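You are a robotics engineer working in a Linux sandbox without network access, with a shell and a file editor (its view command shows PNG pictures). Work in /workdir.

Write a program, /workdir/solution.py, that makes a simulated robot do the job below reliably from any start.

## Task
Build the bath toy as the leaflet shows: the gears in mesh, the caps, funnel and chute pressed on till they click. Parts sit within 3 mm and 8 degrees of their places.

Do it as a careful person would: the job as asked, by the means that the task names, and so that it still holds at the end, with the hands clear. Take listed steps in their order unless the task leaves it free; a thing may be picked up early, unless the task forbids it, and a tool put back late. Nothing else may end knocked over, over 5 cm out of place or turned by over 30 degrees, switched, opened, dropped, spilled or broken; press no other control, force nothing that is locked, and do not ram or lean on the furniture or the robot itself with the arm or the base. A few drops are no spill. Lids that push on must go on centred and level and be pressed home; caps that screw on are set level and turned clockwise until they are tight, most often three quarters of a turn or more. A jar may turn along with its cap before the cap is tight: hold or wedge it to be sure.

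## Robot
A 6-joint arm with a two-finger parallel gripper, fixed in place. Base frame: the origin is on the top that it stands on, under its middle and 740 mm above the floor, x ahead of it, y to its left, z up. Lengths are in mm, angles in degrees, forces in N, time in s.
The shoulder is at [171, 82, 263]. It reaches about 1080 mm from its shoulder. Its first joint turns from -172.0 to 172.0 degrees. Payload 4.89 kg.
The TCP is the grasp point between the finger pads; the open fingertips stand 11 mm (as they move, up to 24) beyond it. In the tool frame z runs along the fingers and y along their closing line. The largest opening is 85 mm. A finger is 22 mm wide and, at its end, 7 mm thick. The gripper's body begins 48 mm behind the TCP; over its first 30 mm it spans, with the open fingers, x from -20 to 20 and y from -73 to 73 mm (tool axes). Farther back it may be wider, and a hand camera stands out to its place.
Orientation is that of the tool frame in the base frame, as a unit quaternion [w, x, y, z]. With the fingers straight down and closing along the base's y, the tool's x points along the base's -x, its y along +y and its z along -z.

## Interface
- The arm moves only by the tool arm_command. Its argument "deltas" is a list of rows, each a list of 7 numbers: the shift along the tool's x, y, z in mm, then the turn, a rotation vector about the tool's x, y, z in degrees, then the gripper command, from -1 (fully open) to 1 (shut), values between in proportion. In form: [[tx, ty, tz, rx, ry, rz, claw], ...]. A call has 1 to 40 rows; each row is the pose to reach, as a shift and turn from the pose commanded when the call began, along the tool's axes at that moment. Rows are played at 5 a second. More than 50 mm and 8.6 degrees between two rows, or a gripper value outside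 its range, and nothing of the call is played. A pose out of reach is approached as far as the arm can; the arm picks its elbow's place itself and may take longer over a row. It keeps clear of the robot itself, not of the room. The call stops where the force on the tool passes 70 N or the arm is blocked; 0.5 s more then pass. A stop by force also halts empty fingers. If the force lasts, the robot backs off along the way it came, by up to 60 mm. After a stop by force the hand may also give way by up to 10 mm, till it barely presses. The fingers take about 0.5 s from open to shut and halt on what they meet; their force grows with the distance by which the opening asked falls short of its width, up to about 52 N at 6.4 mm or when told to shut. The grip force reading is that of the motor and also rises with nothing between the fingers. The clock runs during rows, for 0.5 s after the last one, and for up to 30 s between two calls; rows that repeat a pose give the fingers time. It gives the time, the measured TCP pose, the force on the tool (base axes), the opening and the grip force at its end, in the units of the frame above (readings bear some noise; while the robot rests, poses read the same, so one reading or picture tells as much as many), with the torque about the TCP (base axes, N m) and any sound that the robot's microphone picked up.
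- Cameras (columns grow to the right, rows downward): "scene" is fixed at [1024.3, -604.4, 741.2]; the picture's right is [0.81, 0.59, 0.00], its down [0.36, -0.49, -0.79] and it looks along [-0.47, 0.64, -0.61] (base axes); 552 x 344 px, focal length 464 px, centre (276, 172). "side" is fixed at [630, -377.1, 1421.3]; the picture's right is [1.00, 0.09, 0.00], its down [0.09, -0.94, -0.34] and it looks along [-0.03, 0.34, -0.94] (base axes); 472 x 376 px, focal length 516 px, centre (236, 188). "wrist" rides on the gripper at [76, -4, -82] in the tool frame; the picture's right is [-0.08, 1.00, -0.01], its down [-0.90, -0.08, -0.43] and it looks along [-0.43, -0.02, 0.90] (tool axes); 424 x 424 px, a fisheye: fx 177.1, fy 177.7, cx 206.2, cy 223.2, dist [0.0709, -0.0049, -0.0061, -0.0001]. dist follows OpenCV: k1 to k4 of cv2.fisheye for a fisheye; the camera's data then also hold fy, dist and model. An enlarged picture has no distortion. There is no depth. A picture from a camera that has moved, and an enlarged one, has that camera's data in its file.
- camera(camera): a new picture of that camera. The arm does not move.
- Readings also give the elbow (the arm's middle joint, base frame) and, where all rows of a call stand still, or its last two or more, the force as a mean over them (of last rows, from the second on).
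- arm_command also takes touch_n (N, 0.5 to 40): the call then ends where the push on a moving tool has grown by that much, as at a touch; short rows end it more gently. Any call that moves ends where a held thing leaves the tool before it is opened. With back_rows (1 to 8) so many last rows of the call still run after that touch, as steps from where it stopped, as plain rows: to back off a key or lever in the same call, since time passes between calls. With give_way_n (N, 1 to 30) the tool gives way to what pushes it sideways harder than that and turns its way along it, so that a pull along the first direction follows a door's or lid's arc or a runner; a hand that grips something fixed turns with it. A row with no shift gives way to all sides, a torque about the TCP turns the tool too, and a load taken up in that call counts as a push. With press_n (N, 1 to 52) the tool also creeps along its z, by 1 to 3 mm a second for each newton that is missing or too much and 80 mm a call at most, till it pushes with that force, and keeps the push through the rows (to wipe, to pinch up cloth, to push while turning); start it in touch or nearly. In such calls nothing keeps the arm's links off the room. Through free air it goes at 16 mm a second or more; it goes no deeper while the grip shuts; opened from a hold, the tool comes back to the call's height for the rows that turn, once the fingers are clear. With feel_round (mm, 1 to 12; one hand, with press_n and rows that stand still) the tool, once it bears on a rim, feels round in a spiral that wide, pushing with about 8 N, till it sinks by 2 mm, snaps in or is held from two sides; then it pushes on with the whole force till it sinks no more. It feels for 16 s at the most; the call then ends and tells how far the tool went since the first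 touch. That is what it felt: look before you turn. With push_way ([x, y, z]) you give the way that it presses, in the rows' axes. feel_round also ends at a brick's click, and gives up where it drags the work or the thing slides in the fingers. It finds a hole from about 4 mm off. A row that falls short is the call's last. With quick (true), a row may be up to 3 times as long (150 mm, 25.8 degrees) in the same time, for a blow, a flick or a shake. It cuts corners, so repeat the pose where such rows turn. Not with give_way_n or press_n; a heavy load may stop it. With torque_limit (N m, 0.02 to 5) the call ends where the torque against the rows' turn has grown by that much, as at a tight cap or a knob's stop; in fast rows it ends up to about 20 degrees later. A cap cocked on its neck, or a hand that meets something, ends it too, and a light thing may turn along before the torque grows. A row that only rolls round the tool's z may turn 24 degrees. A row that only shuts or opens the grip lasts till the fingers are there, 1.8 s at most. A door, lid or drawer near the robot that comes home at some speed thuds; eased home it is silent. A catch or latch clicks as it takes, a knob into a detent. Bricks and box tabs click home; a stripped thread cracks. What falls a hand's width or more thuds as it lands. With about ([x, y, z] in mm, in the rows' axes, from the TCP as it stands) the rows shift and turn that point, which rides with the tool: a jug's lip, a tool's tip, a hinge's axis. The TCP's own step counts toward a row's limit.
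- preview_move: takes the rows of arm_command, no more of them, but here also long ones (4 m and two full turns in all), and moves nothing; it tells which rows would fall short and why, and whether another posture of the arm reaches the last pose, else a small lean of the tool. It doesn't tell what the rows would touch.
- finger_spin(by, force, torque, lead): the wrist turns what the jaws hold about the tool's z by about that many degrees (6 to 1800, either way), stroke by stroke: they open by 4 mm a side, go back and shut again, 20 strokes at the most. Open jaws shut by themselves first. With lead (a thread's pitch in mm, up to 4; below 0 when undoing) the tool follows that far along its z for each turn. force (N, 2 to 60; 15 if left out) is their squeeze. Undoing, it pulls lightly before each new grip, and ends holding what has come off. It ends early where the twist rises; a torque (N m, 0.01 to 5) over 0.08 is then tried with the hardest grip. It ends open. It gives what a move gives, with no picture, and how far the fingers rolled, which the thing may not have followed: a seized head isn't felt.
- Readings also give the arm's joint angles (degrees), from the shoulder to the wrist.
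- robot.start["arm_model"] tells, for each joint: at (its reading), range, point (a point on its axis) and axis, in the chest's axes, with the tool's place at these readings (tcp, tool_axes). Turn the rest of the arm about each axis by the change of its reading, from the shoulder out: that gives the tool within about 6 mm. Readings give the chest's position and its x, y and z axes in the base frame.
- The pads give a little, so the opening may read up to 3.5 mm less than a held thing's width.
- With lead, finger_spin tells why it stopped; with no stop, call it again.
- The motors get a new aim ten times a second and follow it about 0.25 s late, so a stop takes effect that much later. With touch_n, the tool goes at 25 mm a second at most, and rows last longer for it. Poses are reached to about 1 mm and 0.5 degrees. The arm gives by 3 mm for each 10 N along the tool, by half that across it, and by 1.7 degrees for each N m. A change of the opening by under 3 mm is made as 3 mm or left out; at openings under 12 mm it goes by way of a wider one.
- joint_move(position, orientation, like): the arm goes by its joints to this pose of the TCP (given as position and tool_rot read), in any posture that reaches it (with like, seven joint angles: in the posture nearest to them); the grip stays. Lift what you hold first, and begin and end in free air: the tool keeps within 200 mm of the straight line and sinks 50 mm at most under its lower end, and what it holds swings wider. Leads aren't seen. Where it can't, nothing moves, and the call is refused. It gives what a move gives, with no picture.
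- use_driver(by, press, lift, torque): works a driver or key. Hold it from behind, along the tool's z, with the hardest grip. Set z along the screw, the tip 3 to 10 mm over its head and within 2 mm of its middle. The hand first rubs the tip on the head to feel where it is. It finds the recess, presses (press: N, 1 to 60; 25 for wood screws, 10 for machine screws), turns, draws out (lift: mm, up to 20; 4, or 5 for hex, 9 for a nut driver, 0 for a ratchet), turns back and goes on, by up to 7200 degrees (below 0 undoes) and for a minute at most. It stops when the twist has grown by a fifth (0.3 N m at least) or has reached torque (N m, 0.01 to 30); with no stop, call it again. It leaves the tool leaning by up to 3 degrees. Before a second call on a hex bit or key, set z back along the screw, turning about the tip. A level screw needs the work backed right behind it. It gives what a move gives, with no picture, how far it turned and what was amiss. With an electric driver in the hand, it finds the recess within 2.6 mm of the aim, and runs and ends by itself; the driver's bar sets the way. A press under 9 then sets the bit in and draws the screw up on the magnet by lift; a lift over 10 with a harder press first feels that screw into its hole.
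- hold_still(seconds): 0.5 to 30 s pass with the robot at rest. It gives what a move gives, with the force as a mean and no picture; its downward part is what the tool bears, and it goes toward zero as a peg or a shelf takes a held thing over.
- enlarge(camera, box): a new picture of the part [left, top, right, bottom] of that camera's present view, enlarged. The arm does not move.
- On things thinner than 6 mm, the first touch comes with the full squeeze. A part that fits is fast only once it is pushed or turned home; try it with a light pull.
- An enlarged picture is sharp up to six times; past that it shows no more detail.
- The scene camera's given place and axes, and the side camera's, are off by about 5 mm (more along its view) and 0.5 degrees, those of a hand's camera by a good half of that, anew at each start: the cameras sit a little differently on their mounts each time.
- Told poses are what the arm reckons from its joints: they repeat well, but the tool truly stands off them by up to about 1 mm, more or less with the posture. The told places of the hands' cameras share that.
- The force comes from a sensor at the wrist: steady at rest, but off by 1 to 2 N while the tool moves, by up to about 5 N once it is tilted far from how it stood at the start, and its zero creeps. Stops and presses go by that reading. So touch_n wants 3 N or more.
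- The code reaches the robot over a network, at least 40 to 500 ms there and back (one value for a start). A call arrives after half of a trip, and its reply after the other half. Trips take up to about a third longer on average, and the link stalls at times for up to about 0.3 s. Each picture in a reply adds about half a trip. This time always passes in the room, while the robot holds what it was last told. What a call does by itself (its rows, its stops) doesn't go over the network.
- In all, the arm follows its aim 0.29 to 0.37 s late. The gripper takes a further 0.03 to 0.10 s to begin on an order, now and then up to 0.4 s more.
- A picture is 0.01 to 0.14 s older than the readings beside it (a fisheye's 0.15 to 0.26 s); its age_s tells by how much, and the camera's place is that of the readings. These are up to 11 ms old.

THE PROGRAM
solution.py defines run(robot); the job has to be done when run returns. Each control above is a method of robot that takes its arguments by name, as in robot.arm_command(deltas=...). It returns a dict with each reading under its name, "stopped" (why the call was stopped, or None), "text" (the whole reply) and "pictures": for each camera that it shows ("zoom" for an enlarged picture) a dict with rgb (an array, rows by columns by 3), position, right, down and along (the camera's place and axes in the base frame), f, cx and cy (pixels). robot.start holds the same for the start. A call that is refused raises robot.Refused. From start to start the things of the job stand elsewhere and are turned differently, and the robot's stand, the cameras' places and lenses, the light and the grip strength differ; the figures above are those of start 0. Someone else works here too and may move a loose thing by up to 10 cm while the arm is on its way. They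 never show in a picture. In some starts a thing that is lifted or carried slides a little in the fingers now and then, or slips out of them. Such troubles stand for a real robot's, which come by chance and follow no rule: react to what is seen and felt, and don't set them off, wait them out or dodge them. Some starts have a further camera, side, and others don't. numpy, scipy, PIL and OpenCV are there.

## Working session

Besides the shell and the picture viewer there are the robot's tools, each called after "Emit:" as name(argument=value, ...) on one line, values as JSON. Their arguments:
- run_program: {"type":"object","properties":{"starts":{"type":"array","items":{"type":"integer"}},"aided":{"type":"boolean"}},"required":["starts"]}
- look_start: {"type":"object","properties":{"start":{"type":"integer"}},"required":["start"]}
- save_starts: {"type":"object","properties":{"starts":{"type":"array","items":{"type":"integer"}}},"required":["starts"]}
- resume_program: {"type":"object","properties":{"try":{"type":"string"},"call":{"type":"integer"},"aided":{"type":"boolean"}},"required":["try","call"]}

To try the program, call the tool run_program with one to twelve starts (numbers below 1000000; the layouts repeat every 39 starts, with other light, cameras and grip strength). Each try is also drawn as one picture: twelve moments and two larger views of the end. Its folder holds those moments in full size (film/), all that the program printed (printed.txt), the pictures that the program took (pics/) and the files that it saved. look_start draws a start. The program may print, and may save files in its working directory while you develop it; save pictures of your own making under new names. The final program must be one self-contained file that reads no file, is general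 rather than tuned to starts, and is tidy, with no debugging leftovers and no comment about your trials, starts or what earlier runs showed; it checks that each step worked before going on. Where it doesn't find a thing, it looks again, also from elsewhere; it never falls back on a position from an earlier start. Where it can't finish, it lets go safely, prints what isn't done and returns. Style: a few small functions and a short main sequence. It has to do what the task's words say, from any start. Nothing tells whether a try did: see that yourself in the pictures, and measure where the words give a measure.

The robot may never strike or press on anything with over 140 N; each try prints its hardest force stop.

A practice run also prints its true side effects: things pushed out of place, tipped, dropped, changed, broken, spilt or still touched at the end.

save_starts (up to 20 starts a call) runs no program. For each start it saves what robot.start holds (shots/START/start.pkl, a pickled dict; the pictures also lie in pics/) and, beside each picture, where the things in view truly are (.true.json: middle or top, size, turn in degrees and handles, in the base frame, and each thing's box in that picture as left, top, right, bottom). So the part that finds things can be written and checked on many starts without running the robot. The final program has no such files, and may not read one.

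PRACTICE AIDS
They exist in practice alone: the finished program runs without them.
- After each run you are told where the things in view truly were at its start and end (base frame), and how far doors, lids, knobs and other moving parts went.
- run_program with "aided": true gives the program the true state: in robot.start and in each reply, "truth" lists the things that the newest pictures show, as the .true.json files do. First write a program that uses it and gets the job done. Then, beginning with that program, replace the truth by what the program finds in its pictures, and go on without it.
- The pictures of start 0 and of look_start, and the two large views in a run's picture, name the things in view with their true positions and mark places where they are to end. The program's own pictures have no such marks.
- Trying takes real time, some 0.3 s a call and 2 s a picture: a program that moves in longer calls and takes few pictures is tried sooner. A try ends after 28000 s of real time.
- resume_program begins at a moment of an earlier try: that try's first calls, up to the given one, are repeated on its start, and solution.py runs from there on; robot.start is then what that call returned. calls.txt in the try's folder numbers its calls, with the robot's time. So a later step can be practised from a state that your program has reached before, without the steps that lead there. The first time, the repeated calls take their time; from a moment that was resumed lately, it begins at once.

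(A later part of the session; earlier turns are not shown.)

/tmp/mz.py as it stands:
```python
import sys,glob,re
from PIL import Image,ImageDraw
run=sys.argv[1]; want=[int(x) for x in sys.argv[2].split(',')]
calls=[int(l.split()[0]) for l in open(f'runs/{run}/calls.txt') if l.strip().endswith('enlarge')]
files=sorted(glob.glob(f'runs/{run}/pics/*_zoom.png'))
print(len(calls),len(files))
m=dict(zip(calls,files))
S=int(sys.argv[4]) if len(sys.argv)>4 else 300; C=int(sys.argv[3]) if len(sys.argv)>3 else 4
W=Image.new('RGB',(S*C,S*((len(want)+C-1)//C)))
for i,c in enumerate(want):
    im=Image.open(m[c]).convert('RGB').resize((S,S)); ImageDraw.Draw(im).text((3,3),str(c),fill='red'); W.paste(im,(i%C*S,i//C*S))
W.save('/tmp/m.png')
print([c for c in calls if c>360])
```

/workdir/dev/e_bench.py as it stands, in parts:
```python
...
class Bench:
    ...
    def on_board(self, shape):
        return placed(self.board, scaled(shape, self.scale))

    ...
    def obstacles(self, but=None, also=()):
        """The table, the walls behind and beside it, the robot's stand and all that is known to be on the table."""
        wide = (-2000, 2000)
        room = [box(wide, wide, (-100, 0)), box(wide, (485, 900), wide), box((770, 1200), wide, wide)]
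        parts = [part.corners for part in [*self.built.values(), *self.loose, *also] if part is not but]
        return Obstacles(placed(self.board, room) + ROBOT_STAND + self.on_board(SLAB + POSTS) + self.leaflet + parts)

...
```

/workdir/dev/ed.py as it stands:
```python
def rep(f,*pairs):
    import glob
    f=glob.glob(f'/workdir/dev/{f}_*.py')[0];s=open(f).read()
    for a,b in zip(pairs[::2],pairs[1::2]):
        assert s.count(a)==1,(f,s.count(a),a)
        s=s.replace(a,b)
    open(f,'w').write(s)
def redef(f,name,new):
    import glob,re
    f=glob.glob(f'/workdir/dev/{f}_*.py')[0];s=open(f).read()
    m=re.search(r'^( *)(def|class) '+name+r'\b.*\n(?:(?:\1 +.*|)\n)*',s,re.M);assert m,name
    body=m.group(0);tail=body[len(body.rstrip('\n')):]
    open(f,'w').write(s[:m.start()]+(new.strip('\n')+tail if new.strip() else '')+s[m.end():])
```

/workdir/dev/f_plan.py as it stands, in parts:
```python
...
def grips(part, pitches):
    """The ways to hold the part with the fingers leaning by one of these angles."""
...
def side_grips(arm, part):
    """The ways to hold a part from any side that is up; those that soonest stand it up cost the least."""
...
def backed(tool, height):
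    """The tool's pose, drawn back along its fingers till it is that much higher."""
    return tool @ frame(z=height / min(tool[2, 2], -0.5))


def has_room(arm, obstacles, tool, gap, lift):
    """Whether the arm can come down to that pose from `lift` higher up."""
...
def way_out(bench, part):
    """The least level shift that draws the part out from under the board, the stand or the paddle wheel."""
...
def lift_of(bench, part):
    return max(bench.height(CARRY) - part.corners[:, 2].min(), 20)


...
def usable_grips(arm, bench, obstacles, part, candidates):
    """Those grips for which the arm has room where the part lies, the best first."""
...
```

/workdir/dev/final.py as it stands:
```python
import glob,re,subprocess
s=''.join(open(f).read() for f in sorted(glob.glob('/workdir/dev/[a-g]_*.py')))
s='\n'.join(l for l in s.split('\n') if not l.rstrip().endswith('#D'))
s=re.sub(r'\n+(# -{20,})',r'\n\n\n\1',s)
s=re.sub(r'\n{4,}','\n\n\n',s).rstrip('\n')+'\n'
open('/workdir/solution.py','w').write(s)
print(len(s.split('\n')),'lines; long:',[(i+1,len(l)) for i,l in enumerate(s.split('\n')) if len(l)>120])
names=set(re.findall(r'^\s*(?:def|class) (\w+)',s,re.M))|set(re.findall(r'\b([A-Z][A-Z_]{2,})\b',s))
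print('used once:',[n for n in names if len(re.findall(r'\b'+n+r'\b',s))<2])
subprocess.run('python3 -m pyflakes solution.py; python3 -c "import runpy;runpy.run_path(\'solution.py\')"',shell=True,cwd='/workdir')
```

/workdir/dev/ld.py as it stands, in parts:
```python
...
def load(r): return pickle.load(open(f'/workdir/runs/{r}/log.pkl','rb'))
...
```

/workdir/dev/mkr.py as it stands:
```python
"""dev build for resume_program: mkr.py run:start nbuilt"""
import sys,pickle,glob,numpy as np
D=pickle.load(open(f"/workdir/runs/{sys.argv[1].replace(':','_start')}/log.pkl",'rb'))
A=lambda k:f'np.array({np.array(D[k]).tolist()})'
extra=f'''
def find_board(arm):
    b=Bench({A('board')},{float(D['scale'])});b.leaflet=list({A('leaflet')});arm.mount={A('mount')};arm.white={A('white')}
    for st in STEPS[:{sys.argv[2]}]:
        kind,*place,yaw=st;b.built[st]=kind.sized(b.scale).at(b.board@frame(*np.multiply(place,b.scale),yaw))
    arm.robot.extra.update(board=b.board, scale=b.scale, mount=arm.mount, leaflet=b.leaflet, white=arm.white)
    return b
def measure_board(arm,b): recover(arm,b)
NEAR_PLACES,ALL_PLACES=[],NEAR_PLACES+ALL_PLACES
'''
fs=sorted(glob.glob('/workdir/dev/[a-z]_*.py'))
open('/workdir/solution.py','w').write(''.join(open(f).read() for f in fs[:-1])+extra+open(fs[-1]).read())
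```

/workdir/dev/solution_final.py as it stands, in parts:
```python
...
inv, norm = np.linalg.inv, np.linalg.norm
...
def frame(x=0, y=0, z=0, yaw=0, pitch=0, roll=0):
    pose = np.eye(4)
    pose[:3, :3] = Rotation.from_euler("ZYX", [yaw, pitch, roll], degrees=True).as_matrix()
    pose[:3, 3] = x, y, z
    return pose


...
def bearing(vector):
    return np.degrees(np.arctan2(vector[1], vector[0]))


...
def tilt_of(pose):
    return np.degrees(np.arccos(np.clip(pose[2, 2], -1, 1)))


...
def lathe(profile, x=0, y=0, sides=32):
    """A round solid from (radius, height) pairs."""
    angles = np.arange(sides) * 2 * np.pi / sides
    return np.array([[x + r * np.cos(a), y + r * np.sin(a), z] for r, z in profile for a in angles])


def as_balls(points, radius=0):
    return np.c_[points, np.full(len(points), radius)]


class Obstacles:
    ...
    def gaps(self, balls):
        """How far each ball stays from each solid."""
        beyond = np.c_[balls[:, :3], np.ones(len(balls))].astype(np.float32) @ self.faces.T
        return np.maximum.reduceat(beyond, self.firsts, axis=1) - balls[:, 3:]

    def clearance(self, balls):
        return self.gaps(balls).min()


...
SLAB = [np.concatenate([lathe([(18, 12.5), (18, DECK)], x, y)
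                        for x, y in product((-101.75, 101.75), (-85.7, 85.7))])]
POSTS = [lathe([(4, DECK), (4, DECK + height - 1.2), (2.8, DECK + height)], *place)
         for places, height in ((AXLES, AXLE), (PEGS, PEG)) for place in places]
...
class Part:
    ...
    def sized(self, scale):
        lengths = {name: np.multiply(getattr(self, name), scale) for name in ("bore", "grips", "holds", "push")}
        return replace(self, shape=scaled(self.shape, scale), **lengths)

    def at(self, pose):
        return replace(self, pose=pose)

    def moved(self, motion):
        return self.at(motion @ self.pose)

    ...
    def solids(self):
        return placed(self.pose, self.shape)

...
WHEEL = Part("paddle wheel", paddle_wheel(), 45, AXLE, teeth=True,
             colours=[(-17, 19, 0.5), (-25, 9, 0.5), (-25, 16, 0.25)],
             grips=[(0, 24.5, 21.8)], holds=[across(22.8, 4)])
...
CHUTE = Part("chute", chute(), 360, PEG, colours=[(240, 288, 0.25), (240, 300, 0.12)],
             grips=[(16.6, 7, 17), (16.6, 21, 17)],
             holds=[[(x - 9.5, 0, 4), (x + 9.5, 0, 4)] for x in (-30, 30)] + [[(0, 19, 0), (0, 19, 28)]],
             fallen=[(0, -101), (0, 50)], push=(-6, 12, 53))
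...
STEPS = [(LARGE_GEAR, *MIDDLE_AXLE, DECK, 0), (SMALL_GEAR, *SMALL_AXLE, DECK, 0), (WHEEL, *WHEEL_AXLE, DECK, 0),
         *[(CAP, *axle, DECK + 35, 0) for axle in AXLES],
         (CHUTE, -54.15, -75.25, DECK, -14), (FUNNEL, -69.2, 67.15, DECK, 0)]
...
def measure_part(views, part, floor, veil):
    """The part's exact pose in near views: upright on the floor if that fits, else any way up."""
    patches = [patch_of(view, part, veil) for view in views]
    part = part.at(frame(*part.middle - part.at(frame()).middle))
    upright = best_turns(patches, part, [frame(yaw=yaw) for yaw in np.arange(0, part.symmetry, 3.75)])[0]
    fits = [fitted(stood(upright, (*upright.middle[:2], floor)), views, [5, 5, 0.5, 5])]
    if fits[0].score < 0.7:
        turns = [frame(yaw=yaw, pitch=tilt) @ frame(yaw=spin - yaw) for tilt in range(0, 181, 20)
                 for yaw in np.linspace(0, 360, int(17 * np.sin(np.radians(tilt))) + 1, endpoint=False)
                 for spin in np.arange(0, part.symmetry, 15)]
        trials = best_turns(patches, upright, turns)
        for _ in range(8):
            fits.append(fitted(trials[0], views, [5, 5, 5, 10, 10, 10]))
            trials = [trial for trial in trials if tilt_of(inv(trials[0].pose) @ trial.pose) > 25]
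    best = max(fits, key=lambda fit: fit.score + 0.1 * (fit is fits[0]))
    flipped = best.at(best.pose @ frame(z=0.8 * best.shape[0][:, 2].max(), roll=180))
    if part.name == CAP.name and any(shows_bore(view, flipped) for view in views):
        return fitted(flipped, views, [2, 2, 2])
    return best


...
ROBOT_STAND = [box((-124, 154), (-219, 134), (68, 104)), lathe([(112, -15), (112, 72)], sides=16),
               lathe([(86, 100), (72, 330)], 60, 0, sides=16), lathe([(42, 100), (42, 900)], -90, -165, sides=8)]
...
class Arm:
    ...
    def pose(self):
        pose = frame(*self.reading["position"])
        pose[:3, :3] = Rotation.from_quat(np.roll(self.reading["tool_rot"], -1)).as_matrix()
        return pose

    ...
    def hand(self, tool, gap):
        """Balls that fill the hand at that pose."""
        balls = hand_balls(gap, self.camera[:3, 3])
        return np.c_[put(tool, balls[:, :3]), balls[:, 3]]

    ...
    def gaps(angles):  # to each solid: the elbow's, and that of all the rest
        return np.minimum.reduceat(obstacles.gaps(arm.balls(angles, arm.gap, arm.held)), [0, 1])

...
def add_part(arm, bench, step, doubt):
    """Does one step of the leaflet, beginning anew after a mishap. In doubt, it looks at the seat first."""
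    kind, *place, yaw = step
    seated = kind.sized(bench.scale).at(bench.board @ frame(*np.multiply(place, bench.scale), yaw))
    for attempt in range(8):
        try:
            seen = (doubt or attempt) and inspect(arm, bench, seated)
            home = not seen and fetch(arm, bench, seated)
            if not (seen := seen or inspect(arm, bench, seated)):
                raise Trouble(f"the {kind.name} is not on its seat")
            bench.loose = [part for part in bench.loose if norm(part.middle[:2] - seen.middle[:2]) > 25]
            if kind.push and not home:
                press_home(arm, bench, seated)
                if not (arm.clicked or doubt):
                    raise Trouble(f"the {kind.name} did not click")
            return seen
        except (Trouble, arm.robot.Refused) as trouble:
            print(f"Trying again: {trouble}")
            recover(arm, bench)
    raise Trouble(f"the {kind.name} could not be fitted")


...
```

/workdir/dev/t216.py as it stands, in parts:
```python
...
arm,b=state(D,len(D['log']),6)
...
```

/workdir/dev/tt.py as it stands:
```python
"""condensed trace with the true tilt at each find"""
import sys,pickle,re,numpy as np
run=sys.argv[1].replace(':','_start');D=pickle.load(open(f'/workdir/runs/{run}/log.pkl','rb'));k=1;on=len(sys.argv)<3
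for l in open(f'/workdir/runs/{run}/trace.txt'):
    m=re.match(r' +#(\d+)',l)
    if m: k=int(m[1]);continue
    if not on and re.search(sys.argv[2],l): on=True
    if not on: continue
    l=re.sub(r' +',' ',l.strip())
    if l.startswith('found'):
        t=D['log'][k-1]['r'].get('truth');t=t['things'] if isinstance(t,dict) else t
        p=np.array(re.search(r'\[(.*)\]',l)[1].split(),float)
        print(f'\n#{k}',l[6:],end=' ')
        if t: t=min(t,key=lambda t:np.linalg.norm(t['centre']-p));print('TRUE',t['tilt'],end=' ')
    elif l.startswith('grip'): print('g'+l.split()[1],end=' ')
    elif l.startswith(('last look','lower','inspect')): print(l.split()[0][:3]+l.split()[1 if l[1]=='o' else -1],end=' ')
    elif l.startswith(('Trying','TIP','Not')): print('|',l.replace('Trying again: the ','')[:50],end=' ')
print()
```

View /tmp/m.png

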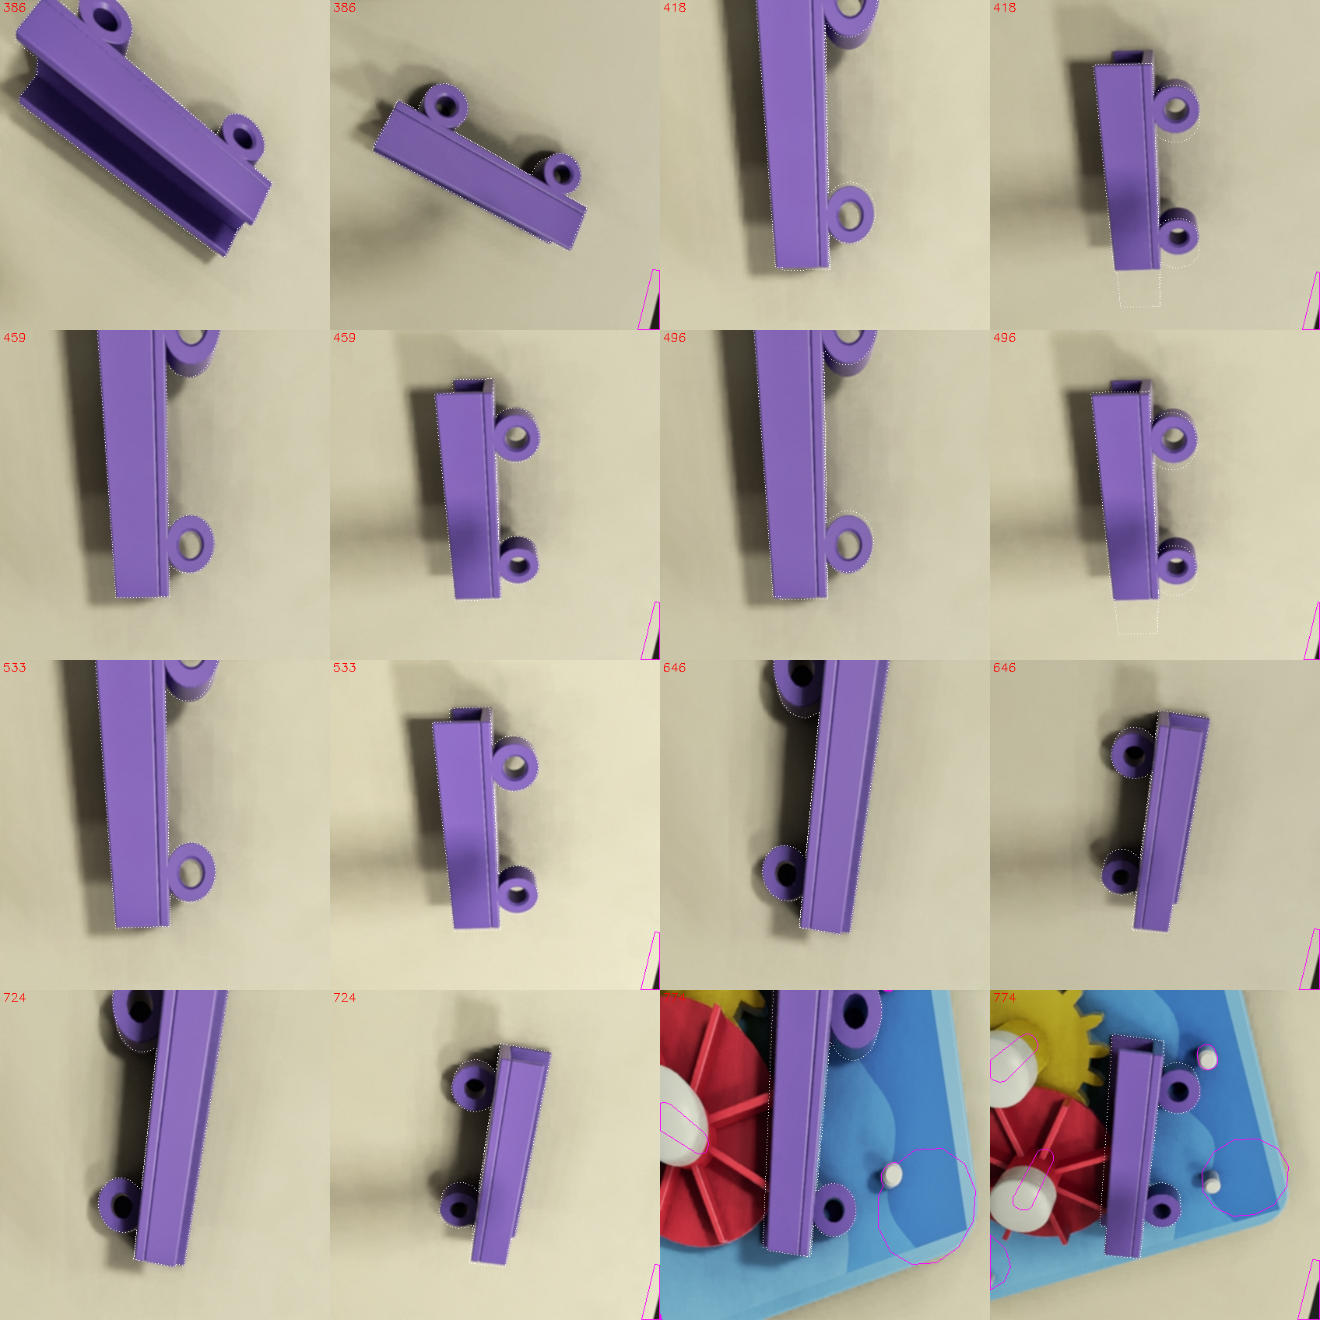

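```bash
cd /workdir && python3 - <<'E'
calls=[int(l.split()[0]) for l in open('runs/041_start216/calls.txt') if l.strip().endswith('enlarge')]
print(calls[:60])
E
python3 /tmp/mz.py 041_start216 $(python3 -c "
calls=[int(l.split()[0]) for l in open('/workdir/runs/041_start216/calls.txt') if l.strip().endswith('enlarge')]
print(','.join(map(str,calls[10:16]+[362,366,370,374,378])))") 4 330 | head -1; cp /tmp/m.png /tmp/m1.png; ls runs/041_start216/film
```

```text
[5, 9, 13, 17, 21, 25, 29, 33, 37, 41, 46, 50, 54, 58, 62, 66, 70, 74, 78, 84, 95, 104, 108, 112, 116, 122, 133, 150, 154, 158, 162, 168, 180, 190, 194, 198, 202, 208, 221, 233, 247, 251, 255, 261, 272, 285, 289, 293, 297, 303, 316, 328, 332, 336, 340, 346, 362, 366, 370, 374]
129 129
00_0s.png
01_38s.png
02_87s.png
03_128s.png
04_199s.png
05_278s.png
06_429s.png
07_589s.png
08_727s.png
09_853s.png
10_1061s.png
11_1226s.png
```

View /tmp/m1.png

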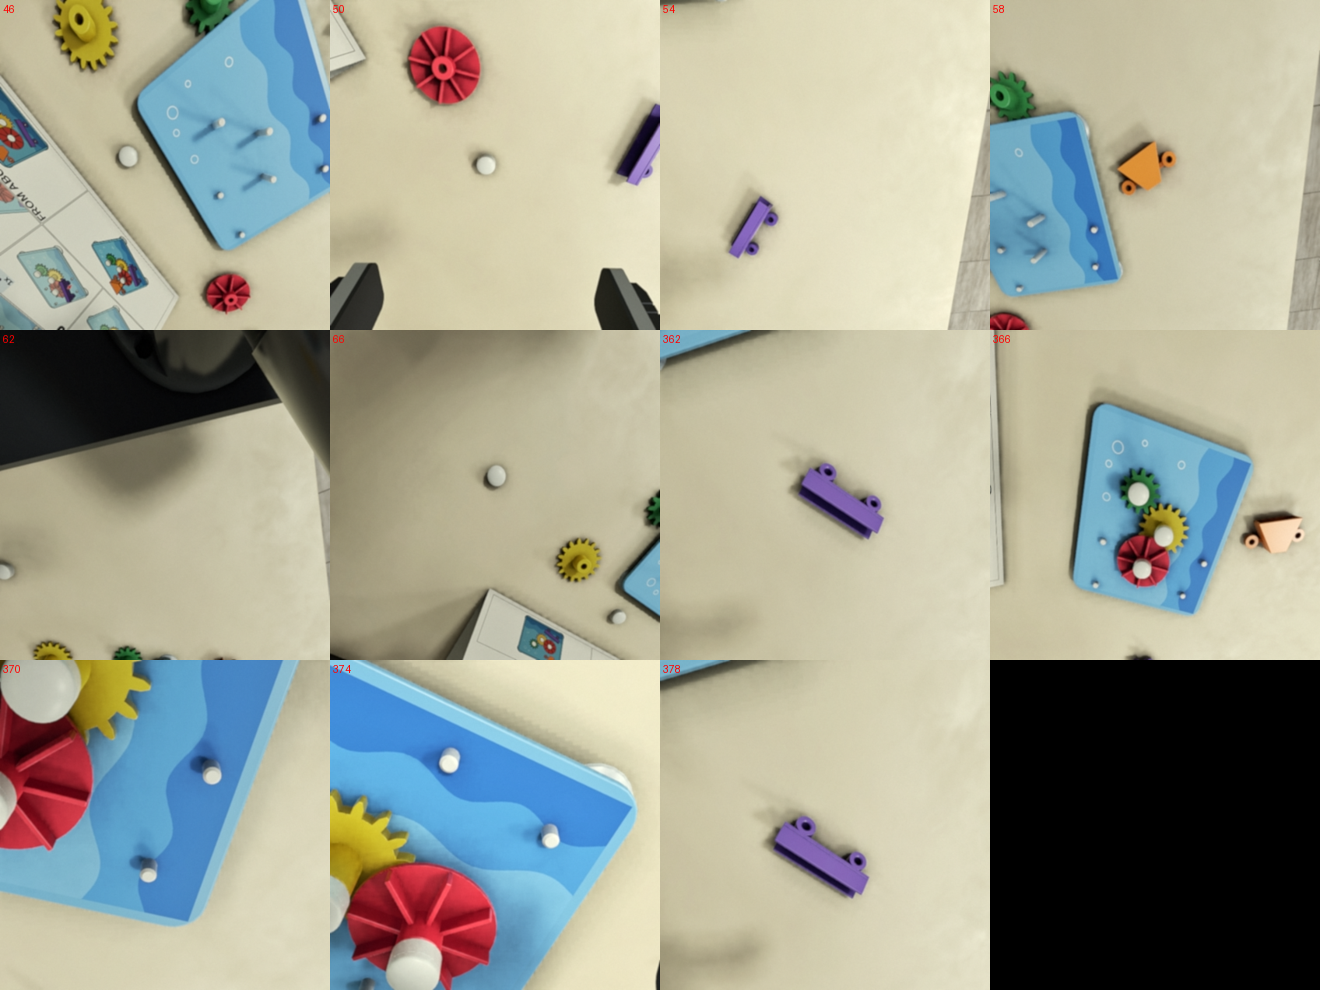

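View /workdir/runs/041_start216/film.png

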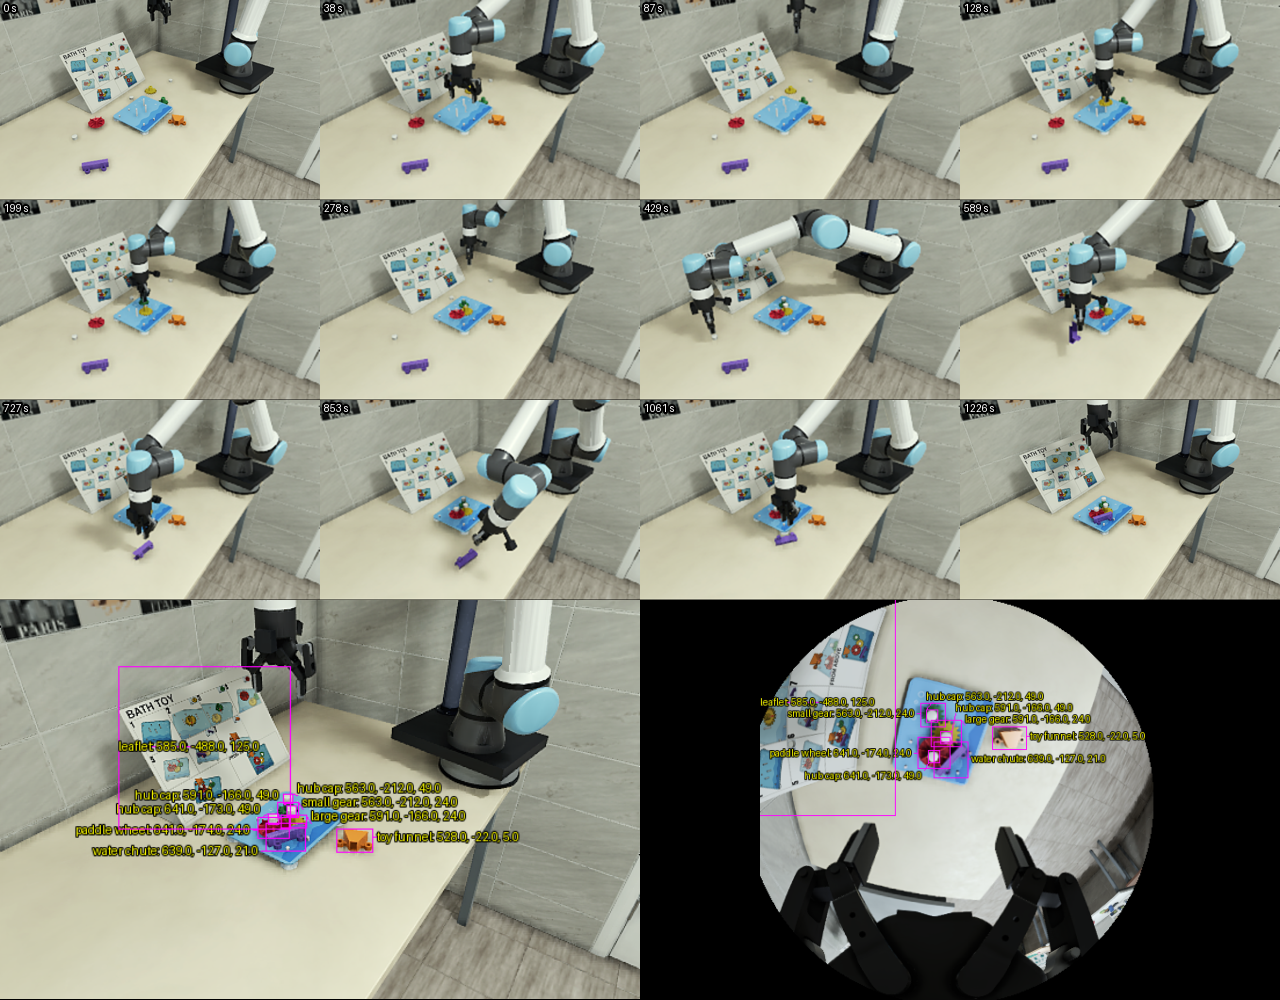

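```bash
cd /workdir && cat dev/ed.py && python3 - <<'E'
exec(open('dev/ed.py').read())
rep('b','''    if fits[0].score < 0.7:
        turns =''','''    rests = abs(fits[0].pose[2, 3] - floor) < 5
    if fits[0].score < 0.7 or not rests:
        turns =''','fit.score + 0.1 * (fit is fits[0]))','fit.score + 0.1 * (rests and fit is fits[0]))')
E
python3 dev/t216.py | grep -v "^ " ; cat > /tmp/t.py <<'E'
__name__='x'
exec(open('/workdir/dev/t216.py').read())
part=CHUTE.sized(b.scale).at(pickle.load(open('/tmp/p216.pkl','rb')));b.loose=[part]
kind,*place,yaw=STEPS[6];seat=b.board@frame(*np.multiply(place,b.scale),yaw)
print((inv(b.board)@part.pose)[:3,3],bearing((inv(b.board)@part.pose)[:,0]),way_out(b,part)[:3,3])
ob=b.obstacles(but=part)
for name,c in (('straight',grips(part,[0])),('lean',grips(part,range(-60,61,12))),('side',side_grips(arm,part))):
    c=list(c);room=[ob.clearance(arm.hand(part.pose@g.tool,g.opening)) for g in c]
    u=list(usable_grips(arm,b,ob,part,c));print(name,len(c),max(room),sum(r>0.5 for r in room),len(u),[(round(180-tilt_of(part.pose@g.tool)),round(g.width)) for g in u[:10]])
for pl in (straight_plans,detours,rightings):
    print(pl.__name__,[(round(180-tilt_of(part.pose@g.tool)),round(g.width),goal[:3,3],round(tilt_of(goal))) for g,goal in islice(pl(arm,b,ob,part,seat),5)])
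E
python3 /tmp/t.py
```

```text
def rep(f,*pairs):
    import glob
    f=glob.glob(f'/workdir/dev/{f}_*.py')[0];s=open(f).read()
    for a,b in zip(pairs[::2],pairs[1::2]):
        assert s.count(a)==1,(f,s.count(a),a)
        s=s.replace(a,b)
    open(f,'w').write(s)
def redef(f,name,new):
    import glob,re
    f=glob.glob(f'/workdir/dev/{f}_*.py')[0];s=open(f).read()
    m=re.search(r'^( *)(def|class) '+name+r'\b.*\n(?:(?:\1 +.*|)\n)*',s,re.M);assert m,name
    body=m.group(0);tail=body[len(body.rstrip('\n')):]
    open(f,'w').write(s[:m.start()]+(new.strip('\n')+tail if new.strip() else '')+s[m.end():])
386 [840.1  -71.5    1.35] 139 0.9397369604316548
418 [760.84  14.38   4.93] 178 0.9003164556962026
459 [760.71  14.24   4.61] 179 0.9127134820172795
496 [760.88  14.27   4.8 ] 178 0.9145719362696163
533 [760.75  14.29   5.38] 178 0.8792610555785572
646 [779.33  27.95   5.17] 0 0.8262332314484633
724 [777.6   31.99   5.68] 0 0.7567114093959733
774 [ 641.53 -125.42   20.86] 0 0.7109198768002776
[-57.96 -51.01  17.11] -25.77197534028168 [ 2. 12.  0.]
straight 12 -5.45496666431427 0 0 []
lean 660 4.3928375244140625 44 0 []
side 72 0.371856689453125 0 0 []
straight_plans []
detours []
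rightings []
```

```bash
cd /workdir && python3 - <<'E'
exec(open('dev/ed.py').read())
rep('a','''             holds=[[(x - 9.5, 0, 4), (x + 9.5, 0, 4)] for x in (-30, 30)] + [[(0, 19, 0), (0, 19, 28)]],''',
'''             holds=[[(x - 9.5, 0, z), (x + 9.5, 0, z)] for x in (-30, 30) for z in (4, 7)] + [[(0, 19, 0), (0, 19, 28)]],''')
E
cat >> /tmp/t.py <<'E'
freed=part.moved(way_out(b,part)).corners
for g in grips(part,range(-60,61,12)):
    tool=part.pose@g.tool
    if ob.clearance(arm.hand(tool,g.opening))>0.5:
        lifted = np.concatenate([freed + (backed(tool, z) - tool)[:3, 3] for z in range(10, 70, 10)])
        print(round(180-tilt_of(tool)),g.cost,ob.clearance(as_balls(lifted)).round(1),ob.gaps(as_balls(lifted)).min(0).argmin(),has_room(arm,ob,tool,g.opening,lift_of(b,part)),end=' | ')
E
python3 /tmp/t.py; sed -n 728,750p runs/041_start216/calls.txt
```

```text
[-57.96 -51.01  17.11] -25.77197534028168 [ 2. 12.  0.]
straight 12 -5.45496666431427 0 0 []
lean 660 4.3928375244140625 44 0 []
side 144 0.371856689453125 0 0 []
straight_plans []
detours []
rightings []
41 60.0 -0.4 14 False | 31 52.0 -1.3 14 False | 31 56.0 -1.3 14 False | 31 56.0 -1.3 14 False | 23 48.0 -0.6 14 False | 23 52.0 -0.6 14 False | 23 52.0 -0.6 14 False | 23 48.0 -0.6 14 False | 23 52.0 -0.6 14 False | 23 52.0 -0.6 14 False | 26 36.0 -1.3 14 False | 31 52.0 -1.3 14 False | 31 56.0 -1.3 14 False | 31 56.0 -1.3 14 False | 37 40.0 -1.3 13 False | 41 56.0 -1.3 13 False | 41 60.0 -1.3 13 False | 41 60.0 -1.3 13 False | 51 60.0 -1.3 14 False | 51 64.0 -1.3 14 False | 51 64.0 -1.3 14 False | 62 64.0 -1.9 14 False | 62 68.0 -1.9 14 False | 51 60.0 -1.3 14 True | 51 64.0 -1.3 14 True | 51 64.0 -1.3 14 True | 41 56.0 -1.3 13 True | 41 60.0 -1.3 13 True | 41 60.0 -1.3 13 True | 37 40.0 -1.3 13 True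 | 31 52.0 -1.3 14 True | 31 56.0 -1.3 14 True | 31 56.0 -1.3 14 True | 26 36.0 -1.3 14 True | 23 48.0 -0.6 14 True | 23 52.0 -0.6 14 True | 23 52.0 -0.6 14 True | 23 48.0 -0.6 14 True | 23 52.0 -0.6 14 True | 23 52.0 -0.6 14 True | 31 52.0 -1.3 14 True | 31 56.0 -1.3 14 True | 31 56.0 -1.3 14 True | 41 60.0 -0.4 14 True | 728 1128.6 s arm_command
729 1129.8 s hold_still
730 1130.0 s enlarge
731 1131.5 s arm_command
732 1133.8 s arm_command
733 1135.5 s arm_command
734 1137.2 s arm_command
735 1138.4 s arm_command
736 1142.7 s arm_command
737 1143.1 s preview_move
738 1148.0 s arm_command
739 1153.0 s arm_command
740 1157.5 s arm_command
741 1160.2 s arm_command
742 1161.4 s arm_command
743 1163.0 s arm_command
744 1165.2 s arm_command
745 1167.3 s arm_command
746 1167.6 s preview_move
747 1172.5 s arm_command
748 1175.2 s arm_command
749 1176.5 s hold_still
750 1176.7 s enlarge
```

```bash
cd /workdir && python3 - <<'E'
exec(open('dev/ed.py').read())
redef('f','way_out','''
def way_out(bench, part):
    """The least level shift, past the posts, that draws the part from under the board, the stand or the wheel."""
    def plan(points):
        return cv2.convexHull(points.reshape(-1, 3)[:, :2].astype(np.float32))

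    def meet(pairs, shift):
        return any(cv2.intersectConvexConvex(moving + shift, fixed)[0] > 0 for moving, fixed in pairs)

    corners, margin = part.corners, lathe([(3, 0)], sides=8)
    wheel = [other.solids[2] for other in bench.built.values() if other.name == WHEEL.name]
    roofs = [(plan(low[:, None] + margin), plan(roof)) for roof in bench.on_board(SLAB) + ROBOT_STAND[:1] + wheel
             if len(low := corners[corners[:, 2] < roof[:, 2].min() + 1])]
    posts = product(map(plan, part.solids), [plan(post[:, None] + margin / 2) for post in bench.on_board(POSTS)])
    posts = [pair for pair in posts if not meet([pair], 0)]
    for shift in sorted(np.float32(list(product(range(-60, 61, 2), repeat=2))), key=norm):
        if not meet(roofs, shift) and not any(meet(posts, shift * k / 4) for k in (1, 2, 3, 4)):
            return frame(*shift)
    return frame()
''')
E
cat >> /tmp/t.py <<'E'
print()
for g in side_grips(arm,part):
    tool=part.pose@g.tool;G=ob.gaps(arm.hand(tool,g.opening))
    if tilt_of(tool)>160: print(round(180-tilt_of(tool)),g.tool[:3,3],G.min().round(1),G.min(0).argmin(),end=' | ')
E
python3 /tmp/t.py
```

```text
[-57.96 -51.01  17.11] -25.77197534028168 [ 4. 12.  0.]
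straight 12 -5.45496666431427 0 0 []
lean 660 4.3928375244140625 44 4 [(23, 16), (23, 16), (23, 16), (41, 16)]
side 144 0.371856689453125 0 0 []
straight_plans []
detours [(23, 16, array([600.25,  27.52,  -9.64]), 0), (23, 16, array([600.25,  27.52,  -9.64]), 0), (23, 16, array([600.25,  27.52,  -9.64]), 0), (41, 16, array([600.25,  27.52,  -9.64]), 0)]
rightings []
41 60.0 1.2 14 False | 31 52.0 -1.0 14 False | 31 56.0 -1.0 14 False | 31 56.0 -1.0 14 False | 23 48.0 -1.3 14 False | 23 52.0 -1.3 14 False | 23 52.0 -1.3 14 False | 23 48.0 0.9 14 False | 23 52.0 0.9 14 False | 23 52.0 0.9 14 False | 26 36.0 -1.3 14 False | 31 52.0 -0.7 14 False | 31 56.0 -0.7 14 False | 31 56.0 -0.7 14 False | 37 40.0 -1.3 14 False | 41 56.0 -1.3 13 False | 41 60.0 -1.3 13 False | 41 60.0 -1.3 13 False | 51 60.0 -1.3 14 False | 51 64.0 -1.3 14 False | 51 64.0 -1.3 14 False | 62 64.0 -1.9 14 False | 62 68.0 -1.9 14 False | 51 60.0 -1.3 14 True | 51 64.0 -1.3 14 True | 51 64.0 -1.3 14 True | 41 56.0 -1.3 13 True | 41 60.0 -1.3 13 True | 41 60.0 -1.3 13 True | 37 40.0 -1.3 14 True | 31 52.0 -0.7 14 True | 31 56.0 -0.7 14 True | 31 56.0 -0.7 14 True | 26 36.0 -1.3 14 True | 23 48.0 0.9 14 True | 23 52.0 0.9 14 True | 23 52.0 0.9 14 True | 23 48.0 -1.3 14 True | 23 52.0 -1.3 14 True | 23 52.0 -1.3 14 True | 31 52.0 -1.0 14 True | 31 56.0 -1.0 14 True | 31 56.0 -1.0 14 True | 41 60.0 1.2 14 True | 
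5 [-28.7   -6.54  20.81] -3.4 7 | 5 [-28.7  -6.2  24.8] 0.4 13 | 5 [-28.7   -6.54  20.81] -3.4 7 | 5 [-28.7  -6.2  24.8] 0.4 13 | 5 [-28.7   -9.39  19.42] -4.8 7 | 5 [-28.7   -9.74  23.4 ] -0.8 7 | 5 [-28.7   -9.39  19.42] -4.8 7 | 5 [-28.7   -9.74  23.4 ] -0.8 7 | 15 [-28.7  -11.96  17.55] -6.0 7 | 15 [-28.7  -13.    21.42] -3.5 7 | 15 [-28.7  -11.96  17.55] -6.0 7 | 15 [-28.7  -13.    21.42] -3.5 7 | 5 [-28.7   -6.54  23.68] -0.5 7 | 5 [-28.7   -6.2   27.67] 0.4 13 | 5 [-28.7   -6.54  23.68] -0.5 7 | 5 [-28.7   -6.2   27.67] 0.4 13 | 5 [-28.7   -9.39  22.29] -1.9 7 | 5 [-28.7   -9.74  26.27] -0.0 13 | 5 [-28.7   -9.39  22.29] -1.9 7 | 5 [-28.7   -9.74  26.27] -0.0 13 | 15 [-28.7  -11.96  20.42] -4.5 7 | 15 [-28.7  -13.    24.29] -0.6 7 | 15 [-28.7  -11.96  20.42] -4.5 7 | 15 [-28.7  -13.    24.29] -0.6 7 | 5 [28.7  -6.54 20.81] -3.4 7 | 5 [28.7 -6.2 24.8] -2.3 14 | 5 [28.7  -6.54 20.81] -3.4 7 | 5 [28.7 -6.2 24.8] -2.3 14 | 5 [28.7  -9.39 19.42] -4.8 7 | 5 [28.7  -9.74 23.4 ] -2.3 14 | 5 [28.7  -9.39 19.42] -4.8 7 | 5 [28.7  -9.74 23.4 ] -2.3 14 | 15 [ 28.7  -11.96  17.55] -6.0 7 | 15 [ 28.7  -13.    21.42] -3.5 7 | 15 [ 28.7  -11.96  17.55] -6.0 7 | 15 [ 28.7  -13.    21.42] -3.5 7 | 5 [28.7  -6.54 23.68] -2.3 14 | 5 [28.7  -6.2  27.67] -2.3 14 | 5 [28.7  -6.54 23.68] -2.3 14 | 5 [28.7  -6.2  27.67] -2.3 14 | 5 [28.7  -9.39 22.29] -2.3 14 | 5 [28.7  -9.74 26.27] -2.3 14 | 5 [28.7  -9.39 22.29] -2.3 14 | 5 [28.7  -9.74 26.27] -2.3 14 | 15 [ 28.7  -11.96  20.42] -4.5 7 | 15 [ 28.7  -13.    24.29] -2.4 14 | 15 [ 28.7  -11.96  20.42] -4.5 7 | 15 [ 28.7  -13.    24.29] -2.4 14 | 
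```

```bash
cd /workdir && python3 - <<'E'
exec(open('dev/ed.py').read())
rep('a','''             holds=[[(x - 9.5, 0, z), (x + 9.5, 0, z)] for x in (-30, 30) for z in (4, 7)] + [[(0, 19, 0), (0, 19, 28)]],''','''             holds=[[(x - 9.5, 0, 4), (x + 9.5, 0, 4)] for x in (-30, 30)] + [[(0, 19, 0), (0, 19, 28)]],''')
rep('g','for attempt in range(8):','for attempt in range(12):')
E
python3 dev/mkr.py 042:216 6
```

```text
(no output)
```

Emit:
resume_program(try="041_start216", call=745, aided=true)

```text
start 216: the program ran to its end; ended at 1383 s after 138 calls; force stops 0; side effects: none; picture: runs/043_start216/film.png
truly, at the start (base frame, mm): paddle wheel middle [799.0, -270.0, 7.0], turned -161.0 degrees; large gear middle [427.0, -310.0, 7.0], turned 51.0 degrees; small gear middle [459.0, -180.0, 7.0], turned 104.0 degrees; hub cap middle [913.0, -256.0, -2.0], turned 135.0 degrees; hub cap middle [262.0, -312.0, -2.0], turned -119.0 degrees; hub cap middle [551.0, -327.0, -2.0], turned -79.0 degrees; toy funnel middle [528.0, -22.0, 5.0], turned 124.0 degrees; water chute middle [933.0, -55.0, 4.0], turned 162.0 degrees; leaflet middle [585.0, -488.0, 125.0], turned -168.0 degrees
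truly, at the end (base frame, mm): paddle wheel middle [641.0, -174.0, 24.0], turned -172.0 degrees; large gear middle [591.0, -166.0, 24.0], turned 79.0 degrees; small gear middle [563.0, -212.0, 24.0], turned 74.0 degrees; hub cap middle [641.0, -173.0, 49.0], turned 138.0 degrees; hub cap middle [591.0, -166.0, 49.0], turned -86.0 degrees; hub cap middle [563.0, -212.0, 49.0], turned -72.0 degrees; toy funnel middle [673.0, -233.0, 22.0], turned -170.0 degrees; water chute middle [632.0, -109.0, 21.0], turned -170.0 degrees; leaflet middle [585.0, -488.0, 125.0], turned -168.0 degrees
The bath toy is built. cpu 8
```

```bash
cd /workdir && python3 dev/tt.py 043:216; python3 dev/final.py; wc solution.py; grep -n "#D\|print(" solution.py
```

```text
#24 chute [ 641.6 -125.4 20.9] tilt 0 score 0.72 TRUE 0 g23 las0.86 low0.1 
#54 chute [639. 23.7 4. ] tilt 0 score 0.82 TRUE 0 g0 las0.94 low1.5 ins0.77 
#105 funnel [528.2 -21.9 5. ] tilt 0 score 0.81 TRUE 0 g0 las0.92 low0.3 ins0.88 
1380 lines; long: []
used once: ['ZYX', 'CHAIN_APPROX_NONE', 'RETR_EXTERNAL', 'INTER_AREA', 'MORPH_OPEN', 'INTER_LINEAR', 'MORPH_CLOSE', 'TM_CCORR']
 1379  8418 66565 solution.py
1347:            print(f"Trying again: {trouble}")
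1375:        print("The bath toy is built.")
1378:        print(f"Not done: {', '.join(left)} ({trouble}).")
python3.13: No module named pyflakes
```

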